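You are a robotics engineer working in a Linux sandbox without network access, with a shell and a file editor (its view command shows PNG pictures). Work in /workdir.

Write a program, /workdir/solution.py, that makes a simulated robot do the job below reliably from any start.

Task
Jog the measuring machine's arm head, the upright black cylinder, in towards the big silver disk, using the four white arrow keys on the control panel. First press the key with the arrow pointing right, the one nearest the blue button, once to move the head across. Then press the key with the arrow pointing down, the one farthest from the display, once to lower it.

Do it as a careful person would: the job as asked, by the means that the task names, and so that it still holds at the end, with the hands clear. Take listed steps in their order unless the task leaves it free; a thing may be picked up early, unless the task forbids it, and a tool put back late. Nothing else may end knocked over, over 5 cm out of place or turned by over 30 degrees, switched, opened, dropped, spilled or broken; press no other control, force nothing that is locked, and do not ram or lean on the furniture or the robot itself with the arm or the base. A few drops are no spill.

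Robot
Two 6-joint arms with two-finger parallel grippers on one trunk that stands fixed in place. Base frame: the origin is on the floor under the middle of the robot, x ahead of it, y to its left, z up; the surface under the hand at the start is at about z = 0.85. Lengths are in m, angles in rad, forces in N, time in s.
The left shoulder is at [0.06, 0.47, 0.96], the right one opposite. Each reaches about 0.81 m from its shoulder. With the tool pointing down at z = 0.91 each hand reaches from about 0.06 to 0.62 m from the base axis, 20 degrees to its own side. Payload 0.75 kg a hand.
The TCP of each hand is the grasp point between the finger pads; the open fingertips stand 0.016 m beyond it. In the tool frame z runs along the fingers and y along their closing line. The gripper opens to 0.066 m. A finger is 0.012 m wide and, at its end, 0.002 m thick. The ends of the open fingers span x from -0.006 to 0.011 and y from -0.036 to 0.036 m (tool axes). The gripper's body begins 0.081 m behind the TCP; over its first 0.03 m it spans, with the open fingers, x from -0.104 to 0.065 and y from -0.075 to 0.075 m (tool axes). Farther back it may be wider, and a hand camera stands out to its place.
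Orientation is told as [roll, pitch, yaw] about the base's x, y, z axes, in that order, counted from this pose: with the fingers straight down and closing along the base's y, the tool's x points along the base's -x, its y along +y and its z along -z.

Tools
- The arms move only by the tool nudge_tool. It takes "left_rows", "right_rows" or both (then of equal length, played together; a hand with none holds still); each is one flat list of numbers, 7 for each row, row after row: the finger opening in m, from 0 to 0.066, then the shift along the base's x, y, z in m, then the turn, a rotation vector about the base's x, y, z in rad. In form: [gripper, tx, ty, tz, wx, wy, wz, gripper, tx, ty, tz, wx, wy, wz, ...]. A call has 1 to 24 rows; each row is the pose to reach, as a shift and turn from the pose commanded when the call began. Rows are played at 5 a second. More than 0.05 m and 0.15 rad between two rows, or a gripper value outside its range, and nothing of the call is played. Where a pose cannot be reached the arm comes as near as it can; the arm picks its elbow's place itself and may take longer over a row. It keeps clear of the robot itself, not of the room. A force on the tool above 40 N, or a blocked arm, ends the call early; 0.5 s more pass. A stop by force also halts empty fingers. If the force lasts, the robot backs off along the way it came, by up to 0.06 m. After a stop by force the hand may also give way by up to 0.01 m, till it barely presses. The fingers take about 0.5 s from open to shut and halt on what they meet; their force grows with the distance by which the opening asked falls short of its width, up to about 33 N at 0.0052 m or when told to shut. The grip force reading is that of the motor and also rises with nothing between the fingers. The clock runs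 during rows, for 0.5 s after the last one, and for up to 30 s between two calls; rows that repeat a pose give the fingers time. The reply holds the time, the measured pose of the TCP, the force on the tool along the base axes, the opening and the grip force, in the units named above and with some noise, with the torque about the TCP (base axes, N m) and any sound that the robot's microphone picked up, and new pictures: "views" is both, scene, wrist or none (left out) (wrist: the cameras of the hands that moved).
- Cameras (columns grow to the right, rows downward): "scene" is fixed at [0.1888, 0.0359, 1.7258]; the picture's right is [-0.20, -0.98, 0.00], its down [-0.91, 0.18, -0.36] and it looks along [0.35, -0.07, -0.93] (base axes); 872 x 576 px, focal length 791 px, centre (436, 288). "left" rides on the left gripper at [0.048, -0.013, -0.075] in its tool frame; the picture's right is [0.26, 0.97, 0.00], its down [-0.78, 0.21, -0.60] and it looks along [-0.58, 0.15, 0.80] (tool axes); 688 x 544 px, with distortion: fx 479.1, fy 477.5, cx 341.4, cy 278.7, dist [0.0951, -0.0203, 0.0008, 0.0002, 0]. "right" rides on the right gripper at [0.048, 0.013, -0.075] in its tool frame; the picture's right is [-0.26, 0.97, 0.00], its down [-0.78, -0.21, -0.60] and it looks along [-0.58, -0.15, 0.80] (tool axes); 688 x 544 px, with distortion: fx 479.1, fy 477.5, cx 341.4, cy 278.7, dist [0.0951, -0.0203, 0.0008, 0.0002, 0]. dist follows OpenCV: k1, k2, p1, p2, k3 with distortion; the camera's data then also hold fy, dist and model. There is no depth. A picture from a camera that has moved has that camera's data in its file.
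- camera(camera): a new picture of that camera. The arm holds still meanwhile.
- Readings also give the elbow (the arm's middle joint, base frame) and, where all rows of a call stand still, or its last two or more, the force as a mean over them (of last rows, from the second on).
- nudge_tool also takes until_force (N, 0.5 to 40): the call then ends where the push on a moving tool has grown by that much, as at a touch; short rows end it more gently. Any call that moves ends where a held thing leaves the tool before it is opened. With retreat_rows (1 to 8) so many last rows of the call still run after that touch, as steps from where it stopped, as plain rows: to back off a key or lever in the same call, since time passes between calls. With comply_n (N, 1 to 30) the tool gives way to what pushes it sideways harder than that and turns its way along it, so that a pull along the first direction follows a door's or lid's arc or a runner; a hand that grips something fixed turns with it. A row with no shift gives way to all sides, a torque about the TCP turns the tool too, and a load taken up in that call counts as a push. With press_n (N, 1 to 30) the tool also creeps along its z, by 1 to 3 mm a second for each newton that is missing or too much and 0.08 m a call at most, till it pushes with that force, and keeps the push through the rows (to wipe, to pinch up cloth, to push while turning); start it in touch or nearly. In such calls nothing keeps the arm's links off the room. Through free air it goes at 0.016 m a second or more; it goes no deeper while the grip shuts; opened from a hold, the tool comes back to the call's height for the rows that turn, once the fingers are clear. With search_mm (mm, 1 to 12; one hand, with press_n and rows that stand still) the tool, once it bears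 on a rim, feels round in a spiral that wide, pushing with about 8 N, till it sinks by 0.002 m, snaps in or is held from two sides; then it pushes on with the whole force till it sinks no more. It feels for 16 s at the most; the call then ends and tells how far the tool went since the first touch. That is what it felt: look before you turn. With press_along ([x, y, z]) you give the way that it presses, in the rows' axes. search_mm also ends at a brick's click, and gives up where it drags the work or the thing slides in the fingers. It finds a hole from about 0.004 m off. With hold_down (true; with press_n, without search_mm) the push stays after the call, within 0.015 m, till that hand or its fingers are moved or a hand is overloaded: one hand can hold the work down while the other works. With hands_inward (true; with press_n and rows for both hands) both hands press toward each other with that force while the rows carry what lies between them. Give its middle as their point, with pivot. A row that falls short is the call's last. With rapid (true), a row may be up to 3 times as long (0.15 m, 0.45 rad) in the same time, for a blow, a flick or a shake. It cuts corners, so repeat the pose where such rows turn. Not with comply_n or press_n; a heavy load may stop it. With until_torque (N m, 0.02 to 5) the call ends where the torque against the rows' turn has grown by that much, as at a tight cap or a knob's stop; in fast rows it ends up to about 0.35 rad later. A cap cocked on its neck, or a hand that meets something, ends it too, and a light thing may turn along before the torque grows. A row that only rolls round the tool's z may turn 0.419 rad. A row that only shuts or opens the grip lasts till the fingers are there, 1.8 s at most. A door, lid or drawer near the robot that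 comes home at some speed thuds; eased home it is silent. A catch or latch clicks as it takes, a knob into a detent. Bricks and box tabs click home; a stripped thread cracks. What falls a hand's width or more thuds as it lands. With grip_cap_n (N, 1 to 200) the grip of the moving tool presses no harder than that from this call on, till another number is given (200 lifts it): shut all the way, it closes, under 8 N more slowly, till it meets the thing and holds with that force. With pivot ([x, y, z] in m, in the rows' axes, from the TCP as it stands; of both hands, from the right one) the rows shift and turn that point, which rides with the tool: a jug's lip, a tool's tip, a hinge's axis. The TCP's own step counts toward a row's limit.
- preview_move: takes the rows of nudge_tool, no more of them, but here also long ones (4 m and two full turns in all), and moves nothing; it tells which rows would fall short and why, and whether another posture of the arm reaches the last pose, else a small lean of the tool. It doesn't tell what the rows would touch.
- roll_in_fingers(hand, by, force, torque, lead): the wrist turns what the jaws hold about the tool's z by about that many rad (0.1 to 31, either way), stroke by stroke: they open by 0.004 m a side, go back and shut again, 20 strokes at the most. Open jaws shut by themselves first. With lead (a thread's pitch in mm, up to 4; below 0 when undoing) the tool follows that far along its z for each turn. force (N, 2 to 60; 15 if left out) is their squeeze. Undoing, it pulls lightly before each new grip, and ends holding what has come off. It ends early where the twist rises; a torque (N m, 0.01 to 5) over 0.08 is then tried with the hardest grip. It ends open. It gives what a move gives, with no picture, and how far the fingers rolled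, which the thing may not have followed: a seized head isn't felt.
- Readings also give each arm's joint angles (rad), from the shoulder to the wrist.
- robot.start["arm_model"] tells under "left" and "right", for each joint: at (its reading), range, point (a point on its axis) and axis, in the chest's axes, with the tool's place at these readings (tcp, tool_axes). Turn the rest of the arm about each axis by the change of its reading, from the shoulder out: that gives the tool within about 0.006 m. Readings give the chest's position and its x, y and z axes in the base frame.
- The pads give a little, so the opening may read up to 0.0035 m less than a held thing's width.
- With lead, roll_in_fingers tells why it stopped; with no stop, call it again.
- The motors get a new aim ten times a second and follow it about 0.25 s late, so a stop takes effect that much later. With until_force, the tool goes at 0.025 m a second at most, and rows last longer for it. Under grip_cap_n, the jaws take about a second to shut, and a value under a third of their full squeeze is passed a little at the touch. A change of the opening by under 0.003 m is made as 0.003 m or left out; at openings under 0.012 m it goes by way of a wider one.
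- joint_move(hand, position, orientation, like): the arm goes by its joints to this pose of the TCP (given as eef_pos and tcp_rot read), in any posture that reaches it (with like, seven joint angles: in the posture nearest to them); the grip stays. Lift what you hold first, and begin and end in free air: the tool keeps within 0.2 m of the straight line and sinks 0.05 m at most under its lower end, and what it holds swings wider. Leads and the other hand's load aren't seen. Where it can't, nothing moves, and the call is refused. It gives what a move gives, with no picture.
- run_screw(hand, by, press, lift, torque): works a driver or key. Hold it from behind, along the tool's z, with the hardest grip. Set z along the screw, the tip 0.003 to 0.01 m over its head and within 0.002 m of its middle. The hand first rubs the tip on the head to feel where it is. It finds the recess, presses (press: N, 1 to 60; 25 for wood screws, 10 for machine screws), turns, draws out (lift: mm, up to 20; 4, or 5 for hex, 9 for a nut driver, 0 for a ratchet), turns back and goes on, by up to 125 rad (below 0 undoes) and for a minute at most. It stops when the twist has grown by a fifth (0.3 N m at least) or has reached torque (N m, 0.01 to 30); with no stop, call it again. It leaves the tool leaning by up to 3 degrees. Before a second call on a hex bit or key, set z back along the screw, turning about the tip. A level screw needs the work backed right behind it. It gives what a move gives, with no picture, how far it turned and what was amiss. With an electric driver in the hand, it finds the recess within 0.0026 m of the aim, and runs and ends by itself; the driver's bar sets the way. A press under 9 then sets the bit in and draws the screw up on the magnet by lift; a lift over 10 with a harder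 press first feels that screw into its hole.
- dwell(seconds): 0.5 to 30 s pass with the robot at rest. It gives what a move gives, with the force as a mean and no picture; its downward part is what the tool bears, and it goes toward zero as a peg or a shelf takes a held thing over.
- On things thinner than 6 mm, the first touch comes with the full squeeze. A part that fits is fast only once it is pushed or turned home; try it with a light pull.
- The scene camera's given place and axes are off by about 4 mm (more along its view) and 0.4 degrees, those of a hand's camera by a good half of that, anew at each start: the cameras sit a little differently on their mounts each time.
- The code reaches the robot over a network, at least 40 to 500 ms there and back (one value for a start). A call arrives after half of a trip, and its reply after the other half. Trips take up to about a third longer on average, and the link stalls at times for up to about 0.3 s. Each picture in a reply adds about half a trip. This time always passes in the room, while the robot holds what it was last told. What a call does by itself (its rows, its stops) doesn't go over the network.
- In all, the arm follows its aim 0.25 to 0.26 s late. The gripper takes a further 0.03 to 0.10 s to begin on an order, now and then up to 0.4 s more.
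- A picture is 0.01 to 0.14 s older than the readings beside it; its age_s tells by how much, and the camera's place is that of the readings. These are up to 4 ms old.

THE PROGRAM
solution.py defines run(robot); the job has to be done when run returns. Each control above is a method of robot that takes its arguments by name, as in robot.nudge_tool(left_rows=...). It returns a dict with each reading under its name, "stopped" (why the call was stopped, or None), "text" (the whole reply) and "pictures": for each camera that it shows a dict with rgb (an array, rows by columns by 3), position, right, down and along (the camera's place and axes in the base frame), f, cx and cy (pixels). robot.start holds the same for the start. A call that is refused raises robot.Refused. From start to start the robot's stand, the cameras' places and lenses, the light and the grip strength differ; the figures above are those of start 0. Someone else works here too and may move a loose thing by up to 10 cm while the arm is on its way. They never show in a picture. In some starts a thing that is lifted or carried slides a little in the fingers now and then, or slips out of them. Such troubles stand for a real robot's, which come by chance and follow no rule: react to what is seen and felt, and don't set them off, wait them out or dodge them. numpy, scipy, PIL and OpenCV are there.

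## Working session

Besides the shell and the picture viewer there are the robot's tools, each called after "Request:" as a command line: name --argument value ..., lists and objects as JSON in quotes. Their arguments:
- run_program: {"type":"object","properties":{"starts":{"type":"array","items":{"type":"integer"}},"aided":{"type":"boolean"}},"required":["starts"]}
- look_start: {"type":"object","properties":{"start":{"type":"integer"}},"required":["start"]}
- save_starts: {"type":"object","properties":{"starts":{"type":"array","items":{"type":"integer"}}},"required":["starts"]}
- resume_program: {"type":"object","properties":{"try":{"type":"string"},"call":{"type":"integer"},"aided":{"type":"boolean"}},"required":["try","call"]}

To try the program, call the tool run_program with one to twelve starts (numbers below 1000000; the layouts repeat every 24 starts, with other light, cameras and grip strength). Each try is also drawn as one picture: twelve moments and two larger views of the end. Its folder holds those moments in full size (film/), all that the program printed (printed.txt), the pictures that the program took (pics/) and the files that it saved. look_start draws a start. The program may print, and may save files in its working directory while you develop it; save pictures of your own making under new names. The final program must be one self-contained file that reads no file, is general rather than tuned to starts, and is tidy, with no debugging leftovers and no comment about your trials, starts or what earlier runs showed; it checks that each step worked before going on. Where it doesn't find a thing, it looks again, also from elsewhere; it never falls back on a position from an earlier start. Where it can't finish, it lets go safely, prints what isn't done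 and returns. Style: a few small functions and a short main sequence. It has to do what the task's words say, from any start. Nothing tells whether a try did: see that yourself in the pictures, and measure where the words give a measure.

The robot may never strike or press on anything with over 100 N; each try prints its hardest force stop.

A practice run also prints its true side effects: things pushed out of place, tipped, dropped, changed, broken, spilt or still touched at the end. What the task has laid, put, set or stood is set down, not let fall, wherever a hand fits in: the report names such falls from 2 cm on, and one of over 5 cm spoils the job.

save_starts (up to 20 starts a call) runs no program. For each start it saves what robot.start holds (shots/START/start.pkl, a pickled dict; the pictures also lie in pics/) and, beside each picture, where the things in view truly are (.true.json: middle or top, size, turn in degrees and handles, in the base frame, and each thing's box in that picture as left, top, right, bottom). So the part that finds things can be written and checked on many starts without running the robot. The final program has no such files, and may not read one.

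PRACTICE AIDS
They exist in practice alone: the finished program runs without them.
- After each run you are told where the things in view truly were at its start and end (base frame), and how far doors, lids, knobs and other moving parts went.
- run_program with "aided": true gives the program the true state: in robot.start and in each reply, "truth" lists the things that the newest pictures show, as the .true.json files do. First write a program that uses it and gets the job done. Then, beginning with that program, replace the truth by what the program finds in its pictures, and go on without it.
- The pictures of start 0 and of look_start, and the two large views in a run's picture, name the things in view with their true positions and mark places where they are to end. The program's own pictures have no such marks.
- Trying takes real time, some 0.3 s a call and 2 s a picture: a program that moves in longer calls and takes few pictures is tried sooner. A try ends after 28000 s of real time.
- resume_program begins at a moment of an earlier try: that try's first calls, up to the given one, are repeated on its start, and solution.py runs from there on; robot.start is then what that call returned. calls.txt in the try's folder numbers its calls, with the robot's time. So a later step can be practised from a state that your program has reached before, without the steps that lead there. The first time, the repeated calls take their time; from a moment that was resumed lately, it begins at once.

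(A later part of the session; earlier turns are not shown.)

Request:
run_program --starts '[2,3,4,7,15,17,23,31,40,55]' --aided true

```text
start 2: the program ran to its end; ended at 41 s after 20 calls; force stops 0; side effects: none; picture: runs/010_start2/film.png
truly, at the start (base frame, m): jog right key middle [0.522, 0.028, 0.885], slid to -0.0 (shut 0.0, open 0.002); jog down key middle [0.504, 0.064, 0.885], slid to -0.0 (shut 0.0, open 0.002); speed dial middle [0.537, 0.162, 0.89], turned to 60.0 degrees (shut 0.0, open 120.0); jog left key middle [0.522, 0.1, 0.885], slid to -0.0 (shut 0.0, open 0.002); zero key middle [0.518, -0.085, 0.885], slid to -0.0 (shut 0.0, open 0.002); home key middle [0.518, -0.035, 0.885], slid to -0.0 (shut 0.0, open 0.002); axis dial middle [0.537, 0.258, 0.89], turned to 0.0 degrees (shut 0.0, open 120.0); measure key middle [0.518, -0.135, 0.885], slid to -0.0 (shut 0.0, open 0.002); jog up key middle [0.543, 0.064, 0.885], slid to -0.0 (shut 0.0, open 0.002); scan key middle [0.518, -0.185, 0.885], slid to -0.0 (shut 0.0, open 0.002); mains switch middle [0.607, 0.255, 0.89], turned to 90.0 degrees (shut 0.0, open 90.0); emergency stop middle [0.597, -0.178, 0.905], slid to -0.0 (shut 0.0, open 0.006); alumina sample middle [0.527, -0.339, 0.859], turned -90.0 degrees
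truly, at the end (base frame, m): jog right key middle [0.522, 0.028, 0.885], slid to -0.0 (shut 0.0, open 0.002); jog down key middle [0.504, 0.064, 0.885], slid to -0.0 (shut 0.0, open 0.002); jog left key middle [0.522, 0.1, 0.885], slid to -0.0 (shut 0.0, open 0.002); speed dial middle [0.537, 0.162, 0.89], turned to 60.0 degrees (shut 0.0, open 120.0); axis dial middle [0.537, 0.258, 0.89], turned to 0.0 degrees (shut 0.0, open 120.0); scan key middle [0.518, -0.185, 0.885], slid to -0.0 (shut 0.0, open 0.002); jog up key middle [0.543, 0.064, 0.885], slid to -0.0 (shut 0.0, open 0.002); alumina sample middle [0.527, -0.339, 0.859], turned -90.0 degrees; measure key middle [0.518, -0.135, 0.885], slid to -0.0 (shut 0.0, open 0.002); graphite sample middle [0.527, -0.401, 0.86], turned -90.0 degrees; home key middle [0.518, -0.035, 0.885], slid to -0.0 (shut 0.0, open 0.002); zero key middle [0.518, -0.085, 0.885], slid to -0.0 (shut 0.0, open 0.002); sample tray middle [0.558, -0.37, 0.854], turned -90.0 degrees; emergency stop middle [0.597, -0.178, 0.905], slid to -0.0 (shut 0.0, open 0.006); steel sample middle [0.589, -0.308, 0.858], turned -90.0 degrees; brass sample middle [0.589, -0.37, 0.859], turned -90.0 degrees
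truly, parts that move: jog right key slides from 0 (shut) to 2 (open) mm: -0 at the start, -0 to 2.5 on the way, -0 at the end; jog down key slides from 0 (shut) to 2 (open) mm: -0 at the start, -0 to 2.5 on the way, -0 at the end; speed dial turns from 0 (shut) to 120 (open) degrees: 60 at the start, 60 to 60 on the way, 60 at the end; jog left key slides from 0 (shut) to 2 (open) mm: -0 at the start, -0 to -0 on the way, -0 at the end; zero key slides from 0 (shut) to 2 (open) mm: -0 at the start, -0 to -0 on the way, -0 at the end; home key slides from 0 (shut) to 2 (open) mm: -0 at the start, -0 to -0 on the way, -0 at the end; axis dial turns from 0 (shut) to 120 (open) degrees: 0 at the start, 0 to 0 on the way, 0 at the end; measure key slides from 0 (shut) to 2 (open) mm: -0 at the start, -0 to -0 on the way, -0 at the end
t=4.0 n=3 d=[-8.4 -9.7 -6.5] F=[5.5, -6.3, 7.9] |F|=12  
TIP [ 9.3  0.5 18.6]
t=7.4 n=10 d=[ 72.5 -71.5 -77.6] F=[5.0, -7.8, 5.0] |F|=11  
   sight dlru [-2.2 -4.1 11.3] [-6.   2.6  3.9] down [-139.7   24.3  129.2]
t=10.4 n=10 d=[156.7 -61.8 -73.6] F=[-15.7, 14.7, -3.0] |F|=22  
   sight u [-0.7 -3.6 12.7] [-5.9  2.4  3.8] right [-0.3  3.6 58.3]
t=12.1 n=4 d=[  0.3  -3.6 -25.4] F=[2.6, -2.4, 5.3] |F|=6  
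   sight u [-0.9 -3.8 12.5] [-6.   2.5  3.8] right [ 3.7 -0.2 37.3]
t=13.6 n=3 d=[ -3.7   0.2 -12.8] F=[3.9, -2.8, 6.4] |F|=8  
   sight dru [-0.8 -3.9 11.7] [-6.5  0.7  4.2] right [-0.3  0.3 23.8]
t=15.2 n=3 d=[ 0.3 -0.3 -4.7] F=[2.1, -2.7, 6.1] |F|=7  
   sight dru [-0.2 -4.1 11.6] [-6.   1.7  4.2] right [ 0.4 -0.1 18.8]
t=17.9 n=9 d=[ -0.   -0.  -42.8] F=[0.7, -0.4, 16.7] |F|=17  click
BOTTOM h=-2.1 [0.7, -0.4, 16.7] [('jog right key', 0.0025)]
t=19.5 n=4 d=[  0.   0. 120.] F=[-1.7, 1.8, -8.2] |F|=9  click
t=22.1 n=9 d=[-149.3   65.4   55.5] F=[10.5, -13.3, 2.2] |F|=17  
   sight dlru [-2.5 -4.8 11.1] [-6.2  2.6  3.7] down [-132.    26.4  137.7]
DIFF 0.905
Pressed the right key once; the X counter moved.
t=23.6 n=3 d=[ -1.4   2.9 -15.9] F=[8.2, -11.5, 4.2] |F|=15  
   sight dlru [-2.4 -4.9 10.4] [-6.   2.5  3.8] down [-135.1   30.6  124.9]
t=26.3 n=9 d=[135.1 -30.7 -69.8] F=[-13.1, 12.2, -1.0] |F|=18  
   sight lu [ 0.2 -3.4 11.3] [-6.1  2.   4.3] down [-1.6  2.4 61.3]
t=28.1 n=4 d=[  1.6  -2.4 -27.2] F=[1.1, 0.1, 6.1] |F|=6  
   sight lru [ 0.2 -3.7 11.5] [-6.1  1.9  4.3] down [ 3.3 -1.9 38.6]
t=29.6 n=3 d=[ -3.3   1.9 -13.5] F=[3.1, -2.0, 5.4] |F|=7  
   sight dlru [-0.  -4.  11.7] [-5.9  1.7  4.5] down [ 0.8 -0.2 25.3]
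t=31.1 n=3 d=[-0.8  0.2 -5.6] F=[2.8, -2.3, 6.4] |F|=7  
   sight dlr [-0.2 -3.9 11.6] [-5.9  1.7  4.5] down [-0.1  0.8 20.1]
t=33.9 n=9 d=[ -0.   -0.  -44.1] F=[0.2, 0.8, 16.9] |F|=17  click
BOTTOM h=-2.0 [0.2, 0.8, 16.9] [('jog down key', 0.0025)]
t=35.6 n=4 d=[  0.   0. 120.] F=[-2.3, 0.2, -8.9] |F|=9  
t=38.0 n=8 d=[-129.4   27.5   54.7] F=[10.7, -12.0, 0.9] |F|=16  
   sight dlru [-2.6 -5.  11.4] [-5.9  2.6  3.8] down [-129.2   24.8  137.1]
DIFF 0.921
Pressed the down key once; the Z counter moved.
t=40.9 n=10 d=[-77.3  75.1  63.7] F=[-9.1, 9.3, -8.4] |F|=15

start 3: the program ran to its end; ended at 41 s after 20 calls; force stops 0; side effects: none; picture: runs/010_start3/film.png
truly, at the start (base frame, m): jog right key middle [0.522, -0.022, 0.885], slid to -0.0 (shut 0.0, open 0.002); jog down key middle [0.504, 0.014, 0.885], slid to -0.0 (shut 0.0, open 0.002); jog left key middle [0.522, 0.05, 0.885], slid to -0.0 (shut 0.0, open 0.002); speed dial middle [0.537, 0.112, 0.89], turned to 60.0 degrees (shut 0.0, open 120.0); zero key middle [0.518, -0.135, 0.885], slid to -0.0 (shut 0.0, open 0.002); axis dial middle [0.537, 0.208, 0.89], turned to 0.0 degrees (shut 0.0, open 120.0); home key middle [0.518, -0.085, 0.885], slid to -0.0 (shut 0.0, open 0.002); measure key middle [0.518, -0.185, 0.885], slid to -0.0 (shut 0.0, open 0.002); jog up key middle [0.543, 0.014, 0.885], slid to -0.0 (shut 0.0, open 0.002); scan key middle [0.518, -0.235, 0.885], slid to -0.0 (shut 0.0, open 0.002); mains switch middle [0.607, 0.205, 0.89], turned to 90.0 degrees (shut 0.0, open 90.0); emergency stop middle [0.597, -0.228, 0.905], slid to -0.0 (shut 0.0, open 0.006)
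truly, at the end (base frame, m): jog right key middle [0.522, -0.022, 0.885], slid to -0.0 (shut 0.0, open 0.002); jog down key middle [0.504, 0.014, 0.885], slid to -0.0 (shut 0.0, open 0.002); axis dial middle [0.537, 0.208, 0.89], turned to 0.0 degrees (shut 0.0, open 120.0); speed dial middle [0.537, 0.112, 0.89], turned to 60.0 degrees (shut 0.0, open 120.0); jog left key middle [0.522, 0.05, 0.885], slid to -0.0 (shut 0.0, open 0.002); jog up key middle [0.543, 0.014, 0.885], slid to -0.0 (shut 0.0, open 0.002); scan key middle [0.518, -0.235, 0.885], slid to -0.0 (shut 0.0, open 0.002); measure key middle [0.518, -0.185, 0.885], slid to -0.0 (shut 0.0, open 0.002); zero key middle [0.518, -0.135, 0.885], slid to -0.0 (shut 0.0, open 0.002); home key middle [0.518, -0.085, 0.885], slid to -0.0 (shut 0.0, open 0.002); alumina sample middle [0.527, -0.389, 0.859], turned -90.0 degrees; emergency stop middle [0.597, -0.228, 0.905], slid to -0.0 (shut 0.0, open 0.006); graphite sample middle [0.527, -0.451, 0.86], turned -90.0 degrees; sample tray middle [0.558, -0.42, 0.854], turned -90.0 degrees; steel sample middle [0.589, -0.358, 0.858], turned -90.0 degrees
truly, parts that move: jog right key slides from 0 (shut) to 2 (open) mm: -0 at the start, -0 to 2.5 on the way, -0 at the end; jog down key slides from 0 (shut) to 2 (open) mm: -0 at the start, -0 to 2.5 on the way, -0 at the end; jog left key slides from 0 (shut) to 2 (open) mm: -0 at the start, -0 to -0 on the way, -0 at the end; speed dial turns from 0 (shut) to 120 (open) degrees: 60 at the start, 60 to 60 on the way, 60 at the end; zero key slides from 0 (shut) to 2 (open) mm: -0 at the start, -0 to -0 on the way, -0 at the end; axis dial turns from 0 (shut) to 120 (open) degrees: 0 at the start, 0 to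 0 on the way, 0 at the end; home key slides from 0 (shut) to 2 (open) mm: -0 at the start, -0 to -0 on the way, -0 at the end; measure key slides from 0 (shut) to 2 (open) mm: -0 at the start, -0 to -0 on the way, -0 at the end
t=4.4 n=5 d=[32.  52.  -6.4] F=[12.3, -15.0, 9.0] |F|=21  
TIP [ 8.  -1.4 18. ]
t=8.0 n=11 d=[ 70.7 -99.1 -74.2] F=[0.9, -4.2, 5.9] |F|=7  
   sight dlru [-11.3  12.3   4.7] [ 0.1 -0.8 -2.7] down [-143.1   56.4  136.4]
t=11.0 n=11 d=[160.4 -92.7 -81.2] F=[-19.8, 20.4, -4.2] |F|=29  
   sight ru [-11.3  11.    4.8] [-0.1 -0.8 -2.7] right [-2.9  1.4 47.1]
t=12.5 n=3 d=[  2.9  -1.4 -18.7] F=[2.6, -2.9, 6.2] |F|=7  
   sight ru [-11.3  11.    4.8] [-0.1 -0.8 -2.7] right [ 1.4 -0.9 34.1]
t=13.9 n=3 d=[ -1.4   0.9 -10.9] F=[1.0, -1.1, 5.7] |F|=6  
   sight dru [-11.3  10.8   4.6] [ 0.  -1.3 -2.6] right [ 0.6 -0.3 23.2]
t=15.4 n=3 d=[-0.6  0.3 -4.3] F=[2.9, -3.3, 6.1] |F|=8  
   sight dru [-11.2  10.8   4.8] [ 0.3 -0.8 -2.4] right [ 1.1 -0.5 19.7]
t=18.0 n=9 d=[ -0.   -0.  -43.7] F=[8.1, -8.3, 12.9] |F|=17  click
BOTTOM h=-1.5 [8.1, -8.3, 12.9] [('jog right key', 0.0025)]
t=19.6 n=4 d=[  0.   0. 120.] F=[-0.9, 1.7, -9.6] |F|=10  
t=22.4 n=10 d=[-148.3   75.6   61.8] F=[11.8, -15.2, 3.3] |F|=20  
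   sight dlru [-12.7  11.2   5. ] [ 0.3 -0.8 -2.7] down [-127.    38.   139.6]
DIFF 0.884
Pressed the right key once; the X counter moved.
t=23.8 n=3 d=[ -0.9   3.3 -17.7] F=[7.7, -12.9, 4.0] |F|=16  
   sight dlru [-12.6  11.7   4.8] [ 0.2 -0.8 -2.7] down [-129.9   42.2  124.9]
t=26.4 n=9 d=[130.  -42.3 -69.8] F=[-15.6, 15.8, -3.2] |F|=22  
   sight lru [-11.1  11.1   4.5] [ 0.  -1.  -2.7] down [-3.   1.9 65.7]
t=28.1 n=4 d=[  3.   -1.9 -29.8] F=[-0.4, -0.5, 5.1] |F|=5  
   sight dlru [-10.8  11.2   4.6] [ 0.2 -1.2 -2.4] down [ 1.7 -1.3 40.3]
t=29.6 n=3 d=[ -1.7   1.3 -14.6] F=[2.8, -3.0, 6.4] |F|=8  
   sight dlru [-10.7  11.    4.4] [ 0.3 -1.2 -2.3] down [ 0.7 -0.2 25.7]
t=31.0 n=3 d=[-0.7  0.2 -5.8] F=[2.0, -2.7, 6.1] |F|=7  
   sight dlru [-10.8  11.2   4.3] [ 0.1 -1.2 -2.4] down [ 1.1  0.1 19.9]
t=33.7 n=9 d=[ -0.   -0.  -43.9] F=[4.6, -1.0, 15.7] |F|=16  click
BOTTOM h=-0.3 [4.6, -1.0, 15.7] [('jog down key', 0.0025)]
t=35.3 n=4 d=[  0.   0. 120.] F=[0.1, 0.2, -9.3] |F|=9  click, click
t=37.6 n=8 d=[-129.    39.2   59. ] F=[11.1, -13.5, 1.6] |F|=18  
   sight dlru [-12.4  11.5   4.3] [ 0.2 -0.8 -2.7] down [-125.7   36.3  138.7]
DIFF 0.888
Pressed the down key once; the Z counter moved.
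t=40.6 n=11 d=[-73.6 108.2  63.2] F=[-10.0, 13.7, -11.6] |F|=21

start 4: the program ran to its end; ended at 36 s after 19 calls; force stops 0; side effects: none; picture: runs/010_start4/film.png
truly, at the start (base frame, m): jog right key middle [0.572, 0.028, 0.885], slid to -0.0 (shut 0.0, open 0.002); jog down key middle [0.554, 0.064, 0.885], slid to -0.0 (shut 0.0, open 0.002); speed dial middle [0.587, 0.162, 0.89], turned to 60.0 degrees (shut 0.0, open 120.0); jog left key middle [0.572, 0.1, 0.885], slid to -0.0 (shut 0.0, open 0.002); axis dial middle [0.587, 0.258, 0.89], turned to 0.0 degrees (shut 0.0, open 120.0); zero key middle [0.568, -0.085, 0.885], slid to -0.0 (shut 0.0, open 0.002); measure key middle [0.568, -0.135, 0.885], slid to -0.0 (shut 0.0, open 0.002); home key middle [0.568, -0.035, 0.885], slid to -0.0 (shut 0.0, open 0.002); scan key middle [0.568, -0.185, 0.885], slid to -0.0 (shut 0.0, open 0.002); jog up key middle [0.593, 0.064, 0.885], slid to -0.0 (shut 0.0, open 0.002); mains switch middle [0.657, 0.255, 0.89], turned to 90.0 degrees (shut 0.0, open 90.0); emergency stop middle [0.647, -0.178, 0.905], slid to -0.0 (shut 0.0, open 0.006)
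truly, at the end (base frame, m): jog right key middle [0.572, 0.028, 0.885], slid to -0.0 (shut 0.0, open 0.002); jog down key middle [0.554, 0.064, 0.885], slid to -0.0 (shut 0.0, open 0.002); jog left key middle [0.572, 0.1, 0.885], slid to -0.0 (shut 0.0, open 0.002); speed dial middle [0.587, 0.162, 0.89], turned to 60.0 degrees (shut 0.0, open 120.0); axis dial middle [0.587, 0.258, 0.89], turned to 0.0 degrees (shut 0.0, open 120.0); scan key middle [0.568, -0.185, 0.885], slid to -0.0 (shut 0.0, open 0.002); jog up key middle [0.593, 0.064, 0.885], slid to -0.0 (shut 0.0, open 0.002); alumina sample middle [0.577, -0.339, 0.859], turned -90.0 degrees; measure key middle [0.568, -0.135, 0.885], slid to -0.0 (shut 0.0, open 0.002); home key middle [0.568, -0.035, 0.885], slid to -0.0 (shut 0.0, open 0.002); graphite sample middle [0.577, -0.401, 0.86], turned -90.0 degrees; zero key middle [0.568, -0.085, 0.885], slid to -0.0 (shut 0.0, open 0.002); sample tray middle [0.608, -0.37, 0.854], turned -90.0 degrees; mains switch middle [0.657, 0.255, 0.89], turned to 90.0 degrees (shut 0.0, open 90.0)
truly, parts that move: jog right key slides from 0 (shut) to 2 (open) mm: -0 at the start, -0 to 2.5 on the way, -0 at the end; jog down key slides from 0 (shut) to 2 (open) mm: -0 at the start, -0 to 2.5 on the way, -0 at the end; speed dial turns from 0 (shut) to 120 (open) degrees: 60 at the start, 60 to 60 on the way, 60 at the end; jog left key slides from 0 (shut) to 2 (open) mm: -0 at the start, -0 to -0 on the way, -0 at the end; axis dial turns from 0 (shut) to 120 (open) degrees: 0 at the start, 0 to 0 on the way, 0 at the end; zero key slides from 0 (shut) to 2 (open) mm: -0 at the start, -0 to -0 on the way, -0 at the end; measure key slides from 0 (shut) to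 2 (open) mm: -0 at the start, -0 to -0 on the way, -0 at the end; home key slides from 0 (shut) to 2 (open) mm: -0 at the start, -0 to -0 on the way, -0 at the end
t=3.8 n=3 d=[ -2.4 -18.7  -6.8] F=[-9.1, 12.3, -8.4] |F|=17  
TIP [ 8.9  1.4 18.1]
t=7.0 n=10 d=[118.9 -78.4 -79. ] F=[0.8, -1.8, 7.3] |F|=8  
   sight dlru [ 3.1  9.9 -2.5] [ 0.1  1.1 -0.3] down [-134.1   24.7  122.3]
t=9.7 n=10 d=[151.3 -60.6 -67.2] F=[-19.4, 17.4, -4.0] |F|=26  
   sight u [ 3.4  9.1 -2.2] [ 0.   1.1 -0.4] right [-0.9  0.1 47.7]
t=10.9 n=3 d=[  0.9  -0.1 -19. ] F=[3.1, -3.7, 6.0] |F|=8  
   sight ru [ 3.9  9.2 -2.7] [ 0.   1.1 -0.4] right [ 2.3 -1.5 34.6]
t=12.2 n=3 d=[ -2.3   1.5 -11.1] F=[4.7, -5.3, 4.7] |F|=9  
   sight dru [ 3.9  9.3 -2.3] [-0.1  1.2 -0.4] right [-0.6  1.3 19.4]
t=14.7 n=9 d=[ -0.   -0.  -43.4] F=[4.4, -5.0, 14.5] |F|=16  click
BOTTOM h=-5.2 [4.4, -5.0, 14.5] [('jog right key', 0.0025)]
t=16.2 n=4 d=[  0.   0. 120.] F=[-3.9, 2.7, -7.7] |F|=9  
t=18.6 n=9 d=[-153.3   50.    58.8] F=[12.2, -14.3, 3.4] |F|=19  
   sight dlru [ 3.6  9.7 -2.6] [ 0.2  1.1 -0.4] down [-132.3   15.4  140.5]
DIFF 0.897
Pressed the right key once; the X counter moved.
t=19.9 n=3 d=[ -5.6   2.6 -18.7] F=[12.1, -14.7, 2.5] |F|=19  
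   sight dlru [ 4.1 10.7 -3. ] [ 0.   1.1 -0.5] down [-138.3   20.3  122. ]
t=22.4 n=9 d=[138.4 -20.3 -67. ] F=[-17.2, 13.3, -3.3] |F|=22  
   sight lu [ 4.1  9.2 -2.4] [-0.1  1.1 -0.6] down [-5.2  1.  68.9]
t=23.9 n=4 d=[  5.2  -1.  -31.7] F=[2.6, -3.2, 6.6] |F|=8  
   sight dlru [ 3.   8.8 -3.1] [ 0.4 -0.2  0. ] down [ 1.3 -2.6 41.3]
t=25.2 n=3 d=[ -1.3   2.6 -15.2] F=[2.3, -3.0, 6.2] |F|=7  
   sight dlru [ 4.3  9.5 -2.8] [-0.1  1.1 -0.4] down [ 0.6  0.  26.1]
t=26.5 n=3 d=[-0.6 -0.  -6.1] F=[-0.3, 0.5, 5.5] |F|=6  
   sight dlru [ 4.1  9.7 -2.5] [ 0.   0.2 -0.3] down [ 0.3  0.6 19.2]
t=29.0 n=9 d=[ -0.   -0.  -43.2] F=[-2.3, 0.7, 16.0] |F|=16  click
BOTTOM h=-5.5 [-2.3, 0.7, 16.0] [('jog down key', 0.0025)]
t=30.4 n=4 d=[  0.   0. 120.] F=[-1.8, 1.1, -9.9] |F|=10  
t=32.8 n=9 d=[-138.2   16.6   56.8] F=[12.9, -13.0, 1.7] |F|=18  
   sight dlru [ 3.4  9.7 -3. ] [ 0.2  1.1 -0.3] down [-134.6   12.6  136.3]
DIFF 0.918
Pressed the down key once; the Z counter moved.
t=35.5 n=10 d=[-117.7   79.    64.4] F=[-7.4, 10.5, -11.0] |F|=17

start 7: the program ran to its end; ended at 36 s after 19 calls; force stops 0; side effects: none; picture: runs/010_start7/film.png
truly, at the start (base frame, m): jog right key middle [0.572, 0.028, 0.885], slid to -0.0 (shut 0.0, open 0.002); jog down key middle [0.554, 0.064, 0.885], slid to -0.0 (shut 0.0, open 0.002); jog left key middle [0.572, 0.1, 0.885], slid to -0.0 (shut 0.0, open 0.002); speed dial middle [0.587, 0.162, 0.89], turned to 60.0 degrees (shut 0.0, open 120.0); axis dial middle [0.587, 0.258, 0.89], turned to 0.0 degrees (shut 0.0, open 120.0); zero key middle [0.568, -0.085, 0.885], slid to -0.0 (shut 0.0, open 0.002); jog up key middle [0.593, 0.064, 0.885], slid to -0.0 (shut 0.0, open 0.002); home key middle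 [0.568, -0.035, 0.885], slid to -0.0 (shut 0.0, open 0.002); measure key middle [0.568, -0.135, 0.885], slid to -0.0 (shut 0.0, open 0.002); scan key middle [0.568, -0.185, 0.885], slid to -0.0 (shut 0.0, open 0.002); mains switch middle [0.657, 0.255, 0.89], turned to 90.0 degrees (shut 0.0, open 90.0); emergency stop middle [0.647, -0.178, 0.905], slid to -0.0 (shut 0.0, open 0.006)
truly, at the end (base frame, m): jog right key middle [0.572, 0.028, 0.885], slid to -0.0 (shut 0.0, open 0.002); jog down key middle [0.554, 0.064, 0.885], slid to -0.0 (shut 0.0, open 0.002); jog left key middle [0.572, 0.1, 0.885], slid to -0.0 (shut 0.0, open 0.002); speed dial middle [0.587, 0.162, 0.89], turned to 60.0 degrees (shut 0.0, open 120.0); axis dial middle [0.587, 0.258, 0.89], turned to 0.0 degrees (shut 0.0, open 120.0); scan key middle [0.568, -0.185, 0.885], slid to -0.0 (shut 0.0, open 0.002); jog up key middle [0.593, 0.064, 0.885], slid to -0.0 (shut 0.0, open 0.002); alumina sample middle [0.577, -0.339, 0.859], turned -90.0 degrees; measure key middle [0.568, -0.135, 0.885], slid to -0.0 (shut 0.0, open 0.002); graphite sample middle [0.577, -0.401, 0.86], turned -90.0 degrees; home key middle [0.568, -0.035, 0.885], slid to -0.0 (shut 0.0, open 0.002); zero key middle [0.568, -0.085, 0.885], slid to -0.0 (shut 0.0, open 0.002); sample tray middle [0.608, -0.37, 0.854], turned -90.0 degrees; emergency stop middle [0.647, -0.178, 0.905], slid to -0.0 (shut 0.0, open 0.006); steel sample middle [0.639, -0.308, 0.858], turned -90.0 degrees
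truly, parts that move: jog right key slides from 0 (shut) to 2 (open) mm: -0 at the start, -0 to 2.5 on the way, -0 at the end; jog down key slides from 0 (shut) to 2 (open) mm: -0 at the start, -0 to 2.5 on the way, -0 at the end; jog left key slides from 0 (shut) to 2 (open) mm: -0 at the start, -0 to -0 on the way, -0 at the end; speed dial turns from 0 (shut) to 120 (open) degrees: 60 at the start, 60 to 60 on the way, 60 at the end; axis dial turns from 0 (shut) to 120 (open) degrees: 0 at the start, 0 to 0 on the way, 0 at the end; zero key slides from 0 (shut) to 2 (open) mm: -0 at the start, -0 to -0 on the way, -0 at the end; jog up key slides from 0 (shut) to 2 (open) mm: -0 at the start, -0 to -0 on the way, -0 at the end; home key slides from 0 (shut) to 2 (open) mm: -0 at the start, -0 to -0 on the way, -0 at the end
t=3.8 n=3 d=[-16.5   4.2  -6.5] F=[11.4, -12.4, 9.5] |F|=19  
TIP [ 7.1 -2.  17.4]
t=6.9 n=10 d=[120.2 -84.4 -74. ] F=[0.6, -2.3, 5.8] |F|=6  
   sight dlru [ 1.4 -7.9  4. ] [-1.4  0.1  0.4] down [-140.8   13.4  135.6]
t=9.7 n=10 d=[158.2 -49.9 -80.2] F=[-19.8, 15.4, -3.4] |F|=25  
   sight u [ 1.7 -8.   4.2] [-1.4  0.1  0.4] right [-1.   1.6 46.8]
t=11.0 n=3 d=[  1.   -1.6 -18.5] F=[2.9, -3.9, 5.6] |F|=7  
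   sight ru [ 3.  -7.8  2.7] [-1.5  0.1  0.3] right [ 3.1 -1.  32.1]
t=12.4 n=3 d=[-3.1  1.  -9.7] F=[7.9, -7.0, 4.3] |F|=11  
   sight dru [ 3.1 -7.8  2.6] [-1.4 -0.5  0.8] right [-0.1  1.9 15.3]
t=14.8 n=8 d=[ -0.   -0.  -39.3] F=[4.8, -3.7, 13.3] |F|=15  click
BOTTOM h=-1.8 [4.8, -3.7, 13.3] [('jog right key', 0.0025)]
t=16.3 n=4 d=[  0.   0. 120.] F=[-2.3, 0.5, -8.9] |F|=9  
t=18.7 n=9 d=[-156.5   54.8   50.5] F=[12.0, -12.6, 2.2] |F|=18  
   sight dlru [ 1.7 -7.9  3.7] [-1.5  0.1  0.3] down [-136.    20.4  140.9]
DIFF 0.936
Pressed the right key once; the X counter moved.
t=20.1 n=3 d=[ -1.1   0.4 -19.1] F=[7.1, -8.3, 4.0] |F|=12  
   sight dlru [ 1.2 -7.9  3.2] [-1.4 -0.1  0.3] down [-137.7   20.9  128.8]
t=22.6 n=9 d=[138.  -21.1 -73.7] F=[-15.7, 12.1, -3.0] |F|=20  
   sight lru [ 3.4 -7.7  2.4] [-1.4 -0.4  0.6] down [-1.9  0.5 58. ]
t=24.2 n=4 d=[  1.9  -0.5 -25.2] F=[2.1, -2.7, 5.8] |F|=7  
   sight dlru [ 3.5 -7.6  2.2] [-1.5 -0.4  0.5] down [-0.1 -0.6 36.1]
t=25.5 n=3 d=[  0.1   0.6 -12.1] F=[2.4, -2.6, 6.1] |F|=7  
   sight dlru [ 3.5 -7.8  2.3] [-1.3 -0.4  0.7] down [-0.4 -0.4 24.4]
t=26.9 n=3 d=[ 0.4  0.4 -5. ] F=[0.9, -0.9, 4.7] |F|=5  
   sight dlr [ 3.  -7.4  2.5] [-1.3 -0.6  0.7] down [-0.3  1.1 18.6]
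t=29.4 n=9 d=[ -0.   -0.  -42.6] F=[1.0, -0.5, 16.1] |F|=16  click
BOTTOM h=-1.9 [1.0, -0.5, 16.1] [('jog down key', 0.0025)]
t=30.9 n=4 d=[  0.   0. 120.] F=[-1.1, 0.5, -8.6] |F|=9  
t=33.2 n=8 d=[-138.5   20.4   52.8] F=[11.7, -11.6, 1.2] |F|=17  
   sight dlru [ 1.6 -7.9  2.9] [-1.5 -0.1  0.3] down [-134.8   16.9  135.6]
DIFF 0.934
Pressed the down key once; the Z counter moved.
t=35.9 n=10 d=[-124.1   91.5   66.8] F=[0.5, -1.0, -7.7] |F|=8

start 15: the program ran to its end; ended at 37 s after 20 calls; force stops 0; side effects: none; picture: runs/010_start15/film.png
truly, at the start (base frame, m): jog right key middle [0.522, -0.022, 0.885], slid to -0.0 (shut 0.0, open 0.002); jog down key middle [0.504, 0.014, 0.885], slid to -0.0 (shut 0.0, open 0.002); home key middle [0.518, -0.085, 0.885], slid to -0.0 (shut 0.0, open 0.002); zero key middle [0.518, -0.135, 0.885], slid to -0.0 (shut 0.0, open 0.002); measure key middle [0.518, -0.185, 0.885], slid to -0.0 (shut 0.0, open 0.002); scan key middle [0.518, -0.235, 0.885], slid to -0.0 (shut 0.0, open 0.002); jog left key middle [0.522, 0.05, 0.885], slid to -0.0 (shut 0.0, open 0.002); jog up key middle [0.543, 0.014, 0.885], slid to -0.0 (shut 0.0, open 0.002); speed dial middle [0.537, 0.112, 0.89], turned to 60.0 degrees (shut 0.0, open 120.0); axis dial middle [0.537, 0.208, 0.89], turned to 0.0 degrees (shut 0.0, open 120.0); emergency stop middle [0.597, -0.228, 0.905], slid to -0.0 (shut 0.0, open 0.006); mains switch middle [0.607, 0.205, 0.89], turned to 90.0 degrees (shut 0.0, open 90.0)
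truly, at the end (base frame, m): jog right key middle [0.522, -0.022, 0.885], slid to -0.0 (shut 0.0, open 0.002); jog down key middle [0.504, 0.014, 0.885], slid to -0.0 (shut 0.0, open 0.002); scan key middle [0.518, -0.235, 0.885], slid to -0.0 (shut 0.0, open 0.002); speed dial middle [0.537, 0.112, 0.89], turned to 60.0 degrees (shut 0.0, open 120.0); jog left key middle [0.522, 0.05, 0.885], slid to -0.0 (shut 0.0, open 0.002); measure key middle [0.518, -0.185, 0.885], slid to -0.0 (shut 0.0, open 0.002); alumina sample middle [0.527, -0.389, 0.859], turned -90.0 degrees; zero key middle [0.518, -0.135, 0.885], slid to -0.0 (shut 0.0, open 0.002); jog up key middle [0.543, 0.014, 0.885], slid to -0.0 (shut 0.0, open 0.002); graphite sample middle [0.527, -0.451, 0.86], turned -90.0 degrees; emergency stop middle [0.597, -0.228, 0.905], slid to -0.0 (shut 0.0, open 0.006); home key middle [0.518, -0.085, 0.885], slid to -0.0 (shut 0.0, open 0.002); sample tray middle [0.558, -0.42, 0.854], turned -90.0 degrees; steel sample middle [0.589, -0.358, 0.858], turned -90.0 degrees; brass sample middle [0.589, -0.42, 0.859], turned -90.0 degrees; copper sample middle [0.589, -0.482, 0.858], turned -90.0 degrees
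truly, parts that move: jog right key slides from 0 (shut) to 2 (open) mm: -0 at the start, -0 to 2.5 on the way, -0 at the end; jog down key slides from 0 (shut) to 2 (open) mm: -0 at the start, -0 to 2.5 on the way, -0 at the end; home key slides from 0 (shut) to 2 (open) mm: -0 at the start, -0 to -0 on the way, -0 at the end; zero key slides from 0 (shut) to 2 (open) mm: -0 at the start, -0 to -0 on the way, -0 at the end; measure key slides from 0 (shut) to 2 (open) mm: -0 at the start, -0 to -0 on the way, -0 at the end; scan key slides from 0 (shut) to 2 (open) mm: -0 at the start, -0 to -0 on the way, -0 at the end; jog left key slides from 0 (shut) to 2 (open) mm: -0 at the start, -0 to -0 on the way, -0 at the end; jog up key slides from 0 (shut) to 2 (open) mm: -0 at the start, -0 to -0 on the way, -0 at the end
t=4.2 n=5 d=[ 30.4  55.5 -38.2] F=[9.2, -14.2, 8.2] |F|=19  
TIP [ 9.6 -0.7 19. ]
t=7.3 n=11 d=[  75.9 -104.6  -71.1] F=[1.3, -0.7, 7.1] |F|=7  
   sight dlru [-0.8  2.2  1.5] [-1.5  1.7  2. ] down [-131.    49.5  135.8]
t=10.0 n=10 d=[148.3 -86.2 -80.4] F=[-18.0, 18.2, -2.8] |F|=26  
   sight ru [-0.4  1.3  1. ] [-1.7  1.8  2.1] right [-2.3 -1.  45. ]
t=11.2 n=3 d=[  2.3   1.  -17.4] F=[2.8, -3.9, 6.6] |F|=8  
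   sight ru [-0.9  1.4  1.1] [-1.6  1.8  2. ] right [ 0.9 -1.  32.1]
t=12.5 n=3 d=[-0.9  1.  -9.7] F=[2.2, -2.8, 5.8] |F|=7  
   sight ru [-0.4  1.3  0.7] [-1.6  1.8  2. ] right [ 0.9 -0.4 23.7]
t=13.7 n=3 d=[-0.9  0.4 -4.6] F=[2.5, -3.5, 6.0] |F|=7  
   sight dru [-0.5  1.3  0.8] [-1.5  1.7  2. ] right [-0.1  0.4 18. ]
t=16.1 n=9 d=[ -0.  -0. -42.] F=[5.2, -5.5, 17.1] |F|=19  click
BOTTOM h=-3.7 [5.2, -5.5, 17.1] [('jog right key', 0.0025)]
t=17.6 n=4 d=[  0.   0. 120.] F=[-0.4, -0.3, -8.4] |F|=8  
t=20.1 n=10 d=[-146.2   77.    61.3] F=[11.3, -15.6, 1.3] |F|=19  
   sight dlru [-0.7  2.3  1.7] [-1.5  1.7  2. ] down [-124.    40.5  142.4]
DIFF 0.893
Pressed the right key once; the X counter moved.
t=21.4 n=3 d=[ -3.7   1.3 -20.6] F=[8.8, -13.4, 3.1] |F|=16  
   sight dlru [-0.2  1.6  1.4] [-1.4  1.7  2.2] down [-128.6   42.1  124.9]
t=23.8 n=9 d=[128.8 -42.2 -69.8] F=[-14.3, 14.5, -3.7] |F|=21  
   sight lru [-0.   1.   1.4] [-1.4  1.8  2.2] down [-4.8  2.  64. ]
t=25.3 n=4 d=[  4.8  -2.  -28.8] F=[0.5, -2.1, 5.4] |F|=6  
   sight dlru [-0.8  1.3  0.6] [-1.3  0.8  2.3] down [ 0.9 -2.3 39.7]
t=26.5 n=3 d=[ -0.9   2.3 -14.2] F=[1.4, -3.2, 6.9] |F|=8  
   sight dlru [0.2 1.4 0.6] [-1.6  1.5  2.1] down [ 0.3  0.4 26.1]
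t=27.8 n=3 d=[-0.3 -0.4 -6.1] F=[-13.0, 11.8, -0.8] |F|=18  
   sight dlr [0.1 1.3 0.9] [-1.5  1.4  2.2] down [-0.6  1.1 15.9]
t=30.1 n=8 d=[ -0.   -0.  -39.9] F=[-0.4, -0.8, 15.0] |F|=15  click
BOTTOM h=-3.5 [-0.4, -0.8, 15.0] [('jog down key', 0.0025)]
t=31.5 n=4 d=[  0.   0. 120.] F=[-1.0, 0.0, -8.8] |F|=9  
t=33.7 n=8 d=[-129.2   41.1   55.7] F=[11.9, -15.0, 1.3] |F|=19  
   sight dlru [-0.6  3.4  1.7] [-1.7  1.8  1.8] down [-124.3   41.8  139.4]
DIFF 0.927
Pressed the down key once; the Z counter moved.
t=36.5 n=11 d=[-77.2 108.1  61.7] F=[-9.7, 12.2, -10.8] |F|=19

start 17: the program ran to its end; ended at 42 s after 22 calls; force stops 1, the hardest at 40 N; side effects: none; picture: runs/010_start17/film.png
truly, at the start (base frame, m): jog right key middle [0.522, 0.028, 0.885], slid to -0.0 (shut 0.0, open 0.002); jog down key middle [0.504, 0.064, 0.885], slid to -0.0 (shut 0.0, open 0.002); speed dial middle [0.537, 0.162, 0.89], turned to 60.0 degrees (shut 0.0, open 120.0); jog left key middle [0.522, 0.1, 0.885], slid to -0.0 (shut 0.0, open 0.002); axis dial middle [0.537, 0.258, 0.89], turned to 0.0 degrees (shut 0.0, open 120.0); zero key middle [0.518, -0.085, 0.885], slid to -0.0 (shut 0.0, open 0.002); measure key middle [0.518, -0.135, 0.885], slid to -0.0 (shut 0.0, open 0.002); home key middle [0.518, -0.035, 0.885], slid to -0.0 (shut 0.0, open 0.002); jog up key middle [0.543, 0.064, 0.885], slid to -0.0 (shut 0.0, open 0.002); scan key middle [0.518, -0.185, 0.885], slid to -0.0 (shut 0.0, open 0.002); mains switch middle [0.607, 0.255, 0.89], turned to 90.0 degrees (shut 0.0, open 90.0); emergency stop middle [0.597, -0.178, 0.905], slid to -0.0 (shut 0.0, open 0.006); alumina sample middle [0.527, -0.339, 0.859], turned -90.0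 degrees
truly, at the end (base frame, m): jog right key middle [0.522, 0.028, 0.885], slid to -0.0 (shut 0.0, open 0.002); jog down key middle [0.504, 0.064, 0.885], slid to -0.0 (shut 0.0, open 0.002); speed dial middle [0.537, 0.162, 0.89], turned to 60.0 degrees (shut 0.0, open 120.0); jog left key middle [0.522, 0.1, 0.885], slid to -0.0 (shut 0.0, open 0.002); axis dial middle [0.537, 0.258, 0.89], turned to 0.0 degrees (shut 0.0, open 120.0); scan key middle [0.518, -0.185, 0.885], slid to -0.0 (shut 0.0, open 0.002); jog up key middle [0.543, 0.064, 0.885], slid to -0.0 (shut 0.0, open 0.002); alumina sample middle [0.527, -0.339, 0.859], turned -90.0 degrees; graphite sample middle [0.527, -0.401, 0.86], turned -90.0 degrees; measure key middle [0.518, -0.135, 0.885], slid to -0.0 (shut 0.0, open 0.002); home key middle [0.518, -0.035, 0.885], slid to -0.0 (shut 0.0, open 0.002); sample tray middle [0.558, -0.37, 0.854], turned -90.0 degrees; zero key middle [0.518, -0.085, 0.885], slid to -0.0 (shut 0.0, open 0.002); emergency stop middle [0.597, -0.178, 0.905], slid to -0.0 (shut 0.0, open 0.006); steel sample middle [0.589, -0.308, 0.858], turned -90.0 degrees; brass sample middle [0.589, -0.37, 0.859], turned -90.0 degrees
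truly, parts that move: jog right key slides from 0 (shut) to 2 (open) mm: -0 at the start, -0 to 2.5 on the way, -0 at the end; jog down key slides from 0 (shut) to 2 (open) mm: -0 at the start, -0 to 2.5 on the way, -0 at the end; speed dial turns from 0 (shut) to 120 (open) degrees: 60 at the start, 60 to 60 on the way, 60 at the end; jog left key slides from 0 (shut) to 2 (open) mm: -0 at the start, -0 to -0 on the way, -0 at the end; axis dial turns from 0 (shut) to 120 (open) degrees: 0 at the start, 0 to 0 on the way, 0 at the end; zero key slides from 0 (shut) to 2 (open) mm: -0 at the start, -0 to -0 on the way, -0 at the end; measure key slides from 0 (shut) to 2 (open) mm: -0 at the start, -0 to -0 on the way, -0 at the end; home key slides from 0 (shut) to 2 (open) mm: -0 at the start, -0 to -0 on the way, -0 at the end
.2  -2.1  -7.2] F=[13.4, -16.2, 9.9] |F|=23  
TIP [ 8.3 -1.4 18.2]
t=7.3 n=10 d=[ 64.1 -71.3 -71.8] F=[7.4, -13.2, 3.9] |F|=16  
   sight dlru [-5.5 -1.3 -1.4] [ 1.1  0.8 -0.7] down [-139.7   34.2  120.3]
t=10.1 n=10 d=[156.5 -69.7 -65.4] F=[-17.1, 16.4, -3.6] |F|=24  
   sight u [-7.4 -4.8 -3.1] [ 0.7  1.  -0.8] right [-5.8  0.6 57.9]
t=11.7 n=4 d=[  5.8  -0.6 -25.1] F=[-1.6, 0.2, 5.4] |F|=6  
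   sight ru [-8.1 -5.4 -3.1] [ 0.9  0.9 -0.9] right [ 1.2 -2.2 37.3]
t=13.1 n=3 d=[ -1.2   2.2 -12.8] F=[2.5, -3.4, 6.3] |F|=8  
   sight dru [-8.2 -5.9 -3.3] [ 1.1  0.3 -0.6] right [ 0.4 -0.9 25.1]
t=14.5 n=3 d=[-0.4  0.9 -5.5] F=[1.7, -3.4, 6.8] |F|=8  
   sight dru [-8.  -6.4 -3.4] [ 1.5  0.9 -0.6] right [ 0.8 -1.3 20.2]
t=17.2 n=9 d=[ -0.   -0.  -44.2] F=[2.8, -1.1, 17.1] |F|=17  click
BOTTOM h=-2.7 [2.8, -1.1, 17.1] [('jog right key', 0.0025)]
t=18.7 n=4 d=[  0.   0. 120.] F=[-1.6, 0.9, -10.0] |F|=10  
t=21.4 n=10 d=[-148.6   69.6   62. ] F=[11.6, -12.9, 1.2] |F|=17  
   sight dlru [-5.9 -3.2 -2.3] [ 1.4  0.6 -0.3] down [-124.5   33.6  145.3]
DIFF 0.942
Pressed the right key once; the X counter moved.
t=22.9 n=3 d=[ -6.9   0.2 -23.4] F=[7.5, -10.3, 4.0] |F|=13  
   sight dlru [-5.7 -2.6 -1.6] [ 1.4  0.7 -0.5] down [-132.9   36.   128.1]
t=25.5 n=9 d=[133.  -36.2 -73. ] F=[-14.4, 12.1, -1.0] |F|=19  
   sight dlru [-7.5 -5.8 -3.2] [ 1.3  1.1 -0.8] down [-8.3  1.3 55. ]
t=26.9 n=3 d=[  8.3  -1.3 -23.4] F=[-15.7, 12.1, 0.4] |F|=20  
   sight dlru [-7.8 -6.4 -3.5] [ 1.3  1.  -0.7] down [-0.3 -0.8 32.6]
t=28.3 n=3 d=[  0.3   0.8 -10. ] F=[3.1, -4.1, 7.9] |F|=9  
   sight dlru [-8.  -6.3 -3.6] [ 1.2  0.6 -0.8] down [ 2.5 -3.2 29.9]
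t=29.7 n=3 d=[-2.5  3.2 -8.3] F=[2.6, -4.3, 6.8] |F|=8  
   sight dlru [-8.1 -6.3 -3.8] [ 1.4  0.6 -0.7] down [ 0.1 -0.1 19.9]
t=32.3 n=9 d=[ -0.   -0.  -43.9] F=[0.8, -1.4, 18.1] |F|=18  click
BOTTOM h=-3.0 [0.8, -1.4, 18.1] [('jog down key', 0.0025)]
t=33.6 n=4 d=[  0.   0. 120.] F=[5.8, -6.2, 4.5] |F|=10 stopped in row 3 (left hand): the force on the tool passed its limit at 40 N (the readings are from after the stop); the commanded pose is now the measured one 
t=35.0 n=4 d=[ 0.  0. 45.] F=[-1.2, 1.5, -10.8] |F|=11  
t=36.5 n=4 d=[ 0.  0. 45.] F=[-1.3, 1.6, -10.0] |F|=10  
t=38.8 n=8 d=[-134.5   36.8   52.9] F=[12.2, -13.2, 1.6] |F|=18  
   sight dlru [-5.8 -3.1 -2.3] [ 1.4  0.6 -0.3] down [-124.9   34.2  140.4]
DIFF 0.901
Pressed the down key once; the Z counter moved.
t=41.6 n=10 d=[-70.9  75.3  61.4] F=[-10.9, 13.7, -12.3] |F|=21

start 23: the program ran to its end; ended at 36 s after 20 calls; force stops 0; side effects: none; picture: runs/010_start23/film.png
truly, at the start (base frame, m): jog right key middle [0.522, 0.028, 0.885], slid to -0.0 (shut 0.0, open 0.002); jog down key middle [0.504, 0.064, 0.885], slid to -0.0 (shut 0.0, open 0.002); zero key middle [0.518, -0.085, 0.885], slid to -0.0 (shut 0.0, open 0.002); measure key middle [0.518, -0.135, 0.885], slid to -0.0 (shut 0.0, open 0.002); home key middle [0.518, -0.035, 0.885], slid to -0.0 (shut 0.0, open 0.002); jog left key middle [0.522, 0.1, 0.885], slid to -0.0 (shut 0.0, open 0.002); scan key middle [0.518, -0.185, 0.885], slid to -0.0 (shut 0.0, open 0.002); speed dial middle [0.537, 0.162, 0.89], turned to 60.0 degrees (shut 0.0, open 120.0); jog up key middle [0.543, 0.064, 0.885], slid to -0.0 (shut 0.0, open 0.002); axis dial middle [0.537, 0.258, 0.89], turned to 0.0 degrees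 (shut 0.0, open 120.0); emergency stop middle [0.597, -0.178, 0.905], slid to -0.0 (shut 0.0, open 0.006); mains switch middle [0.607, 0.255, 0.89], turned to 90.0 degrees (shut 0.0, open 90.0); alumina sample middle [0.527, -0.339, 0.859], turned -90.0 degrees
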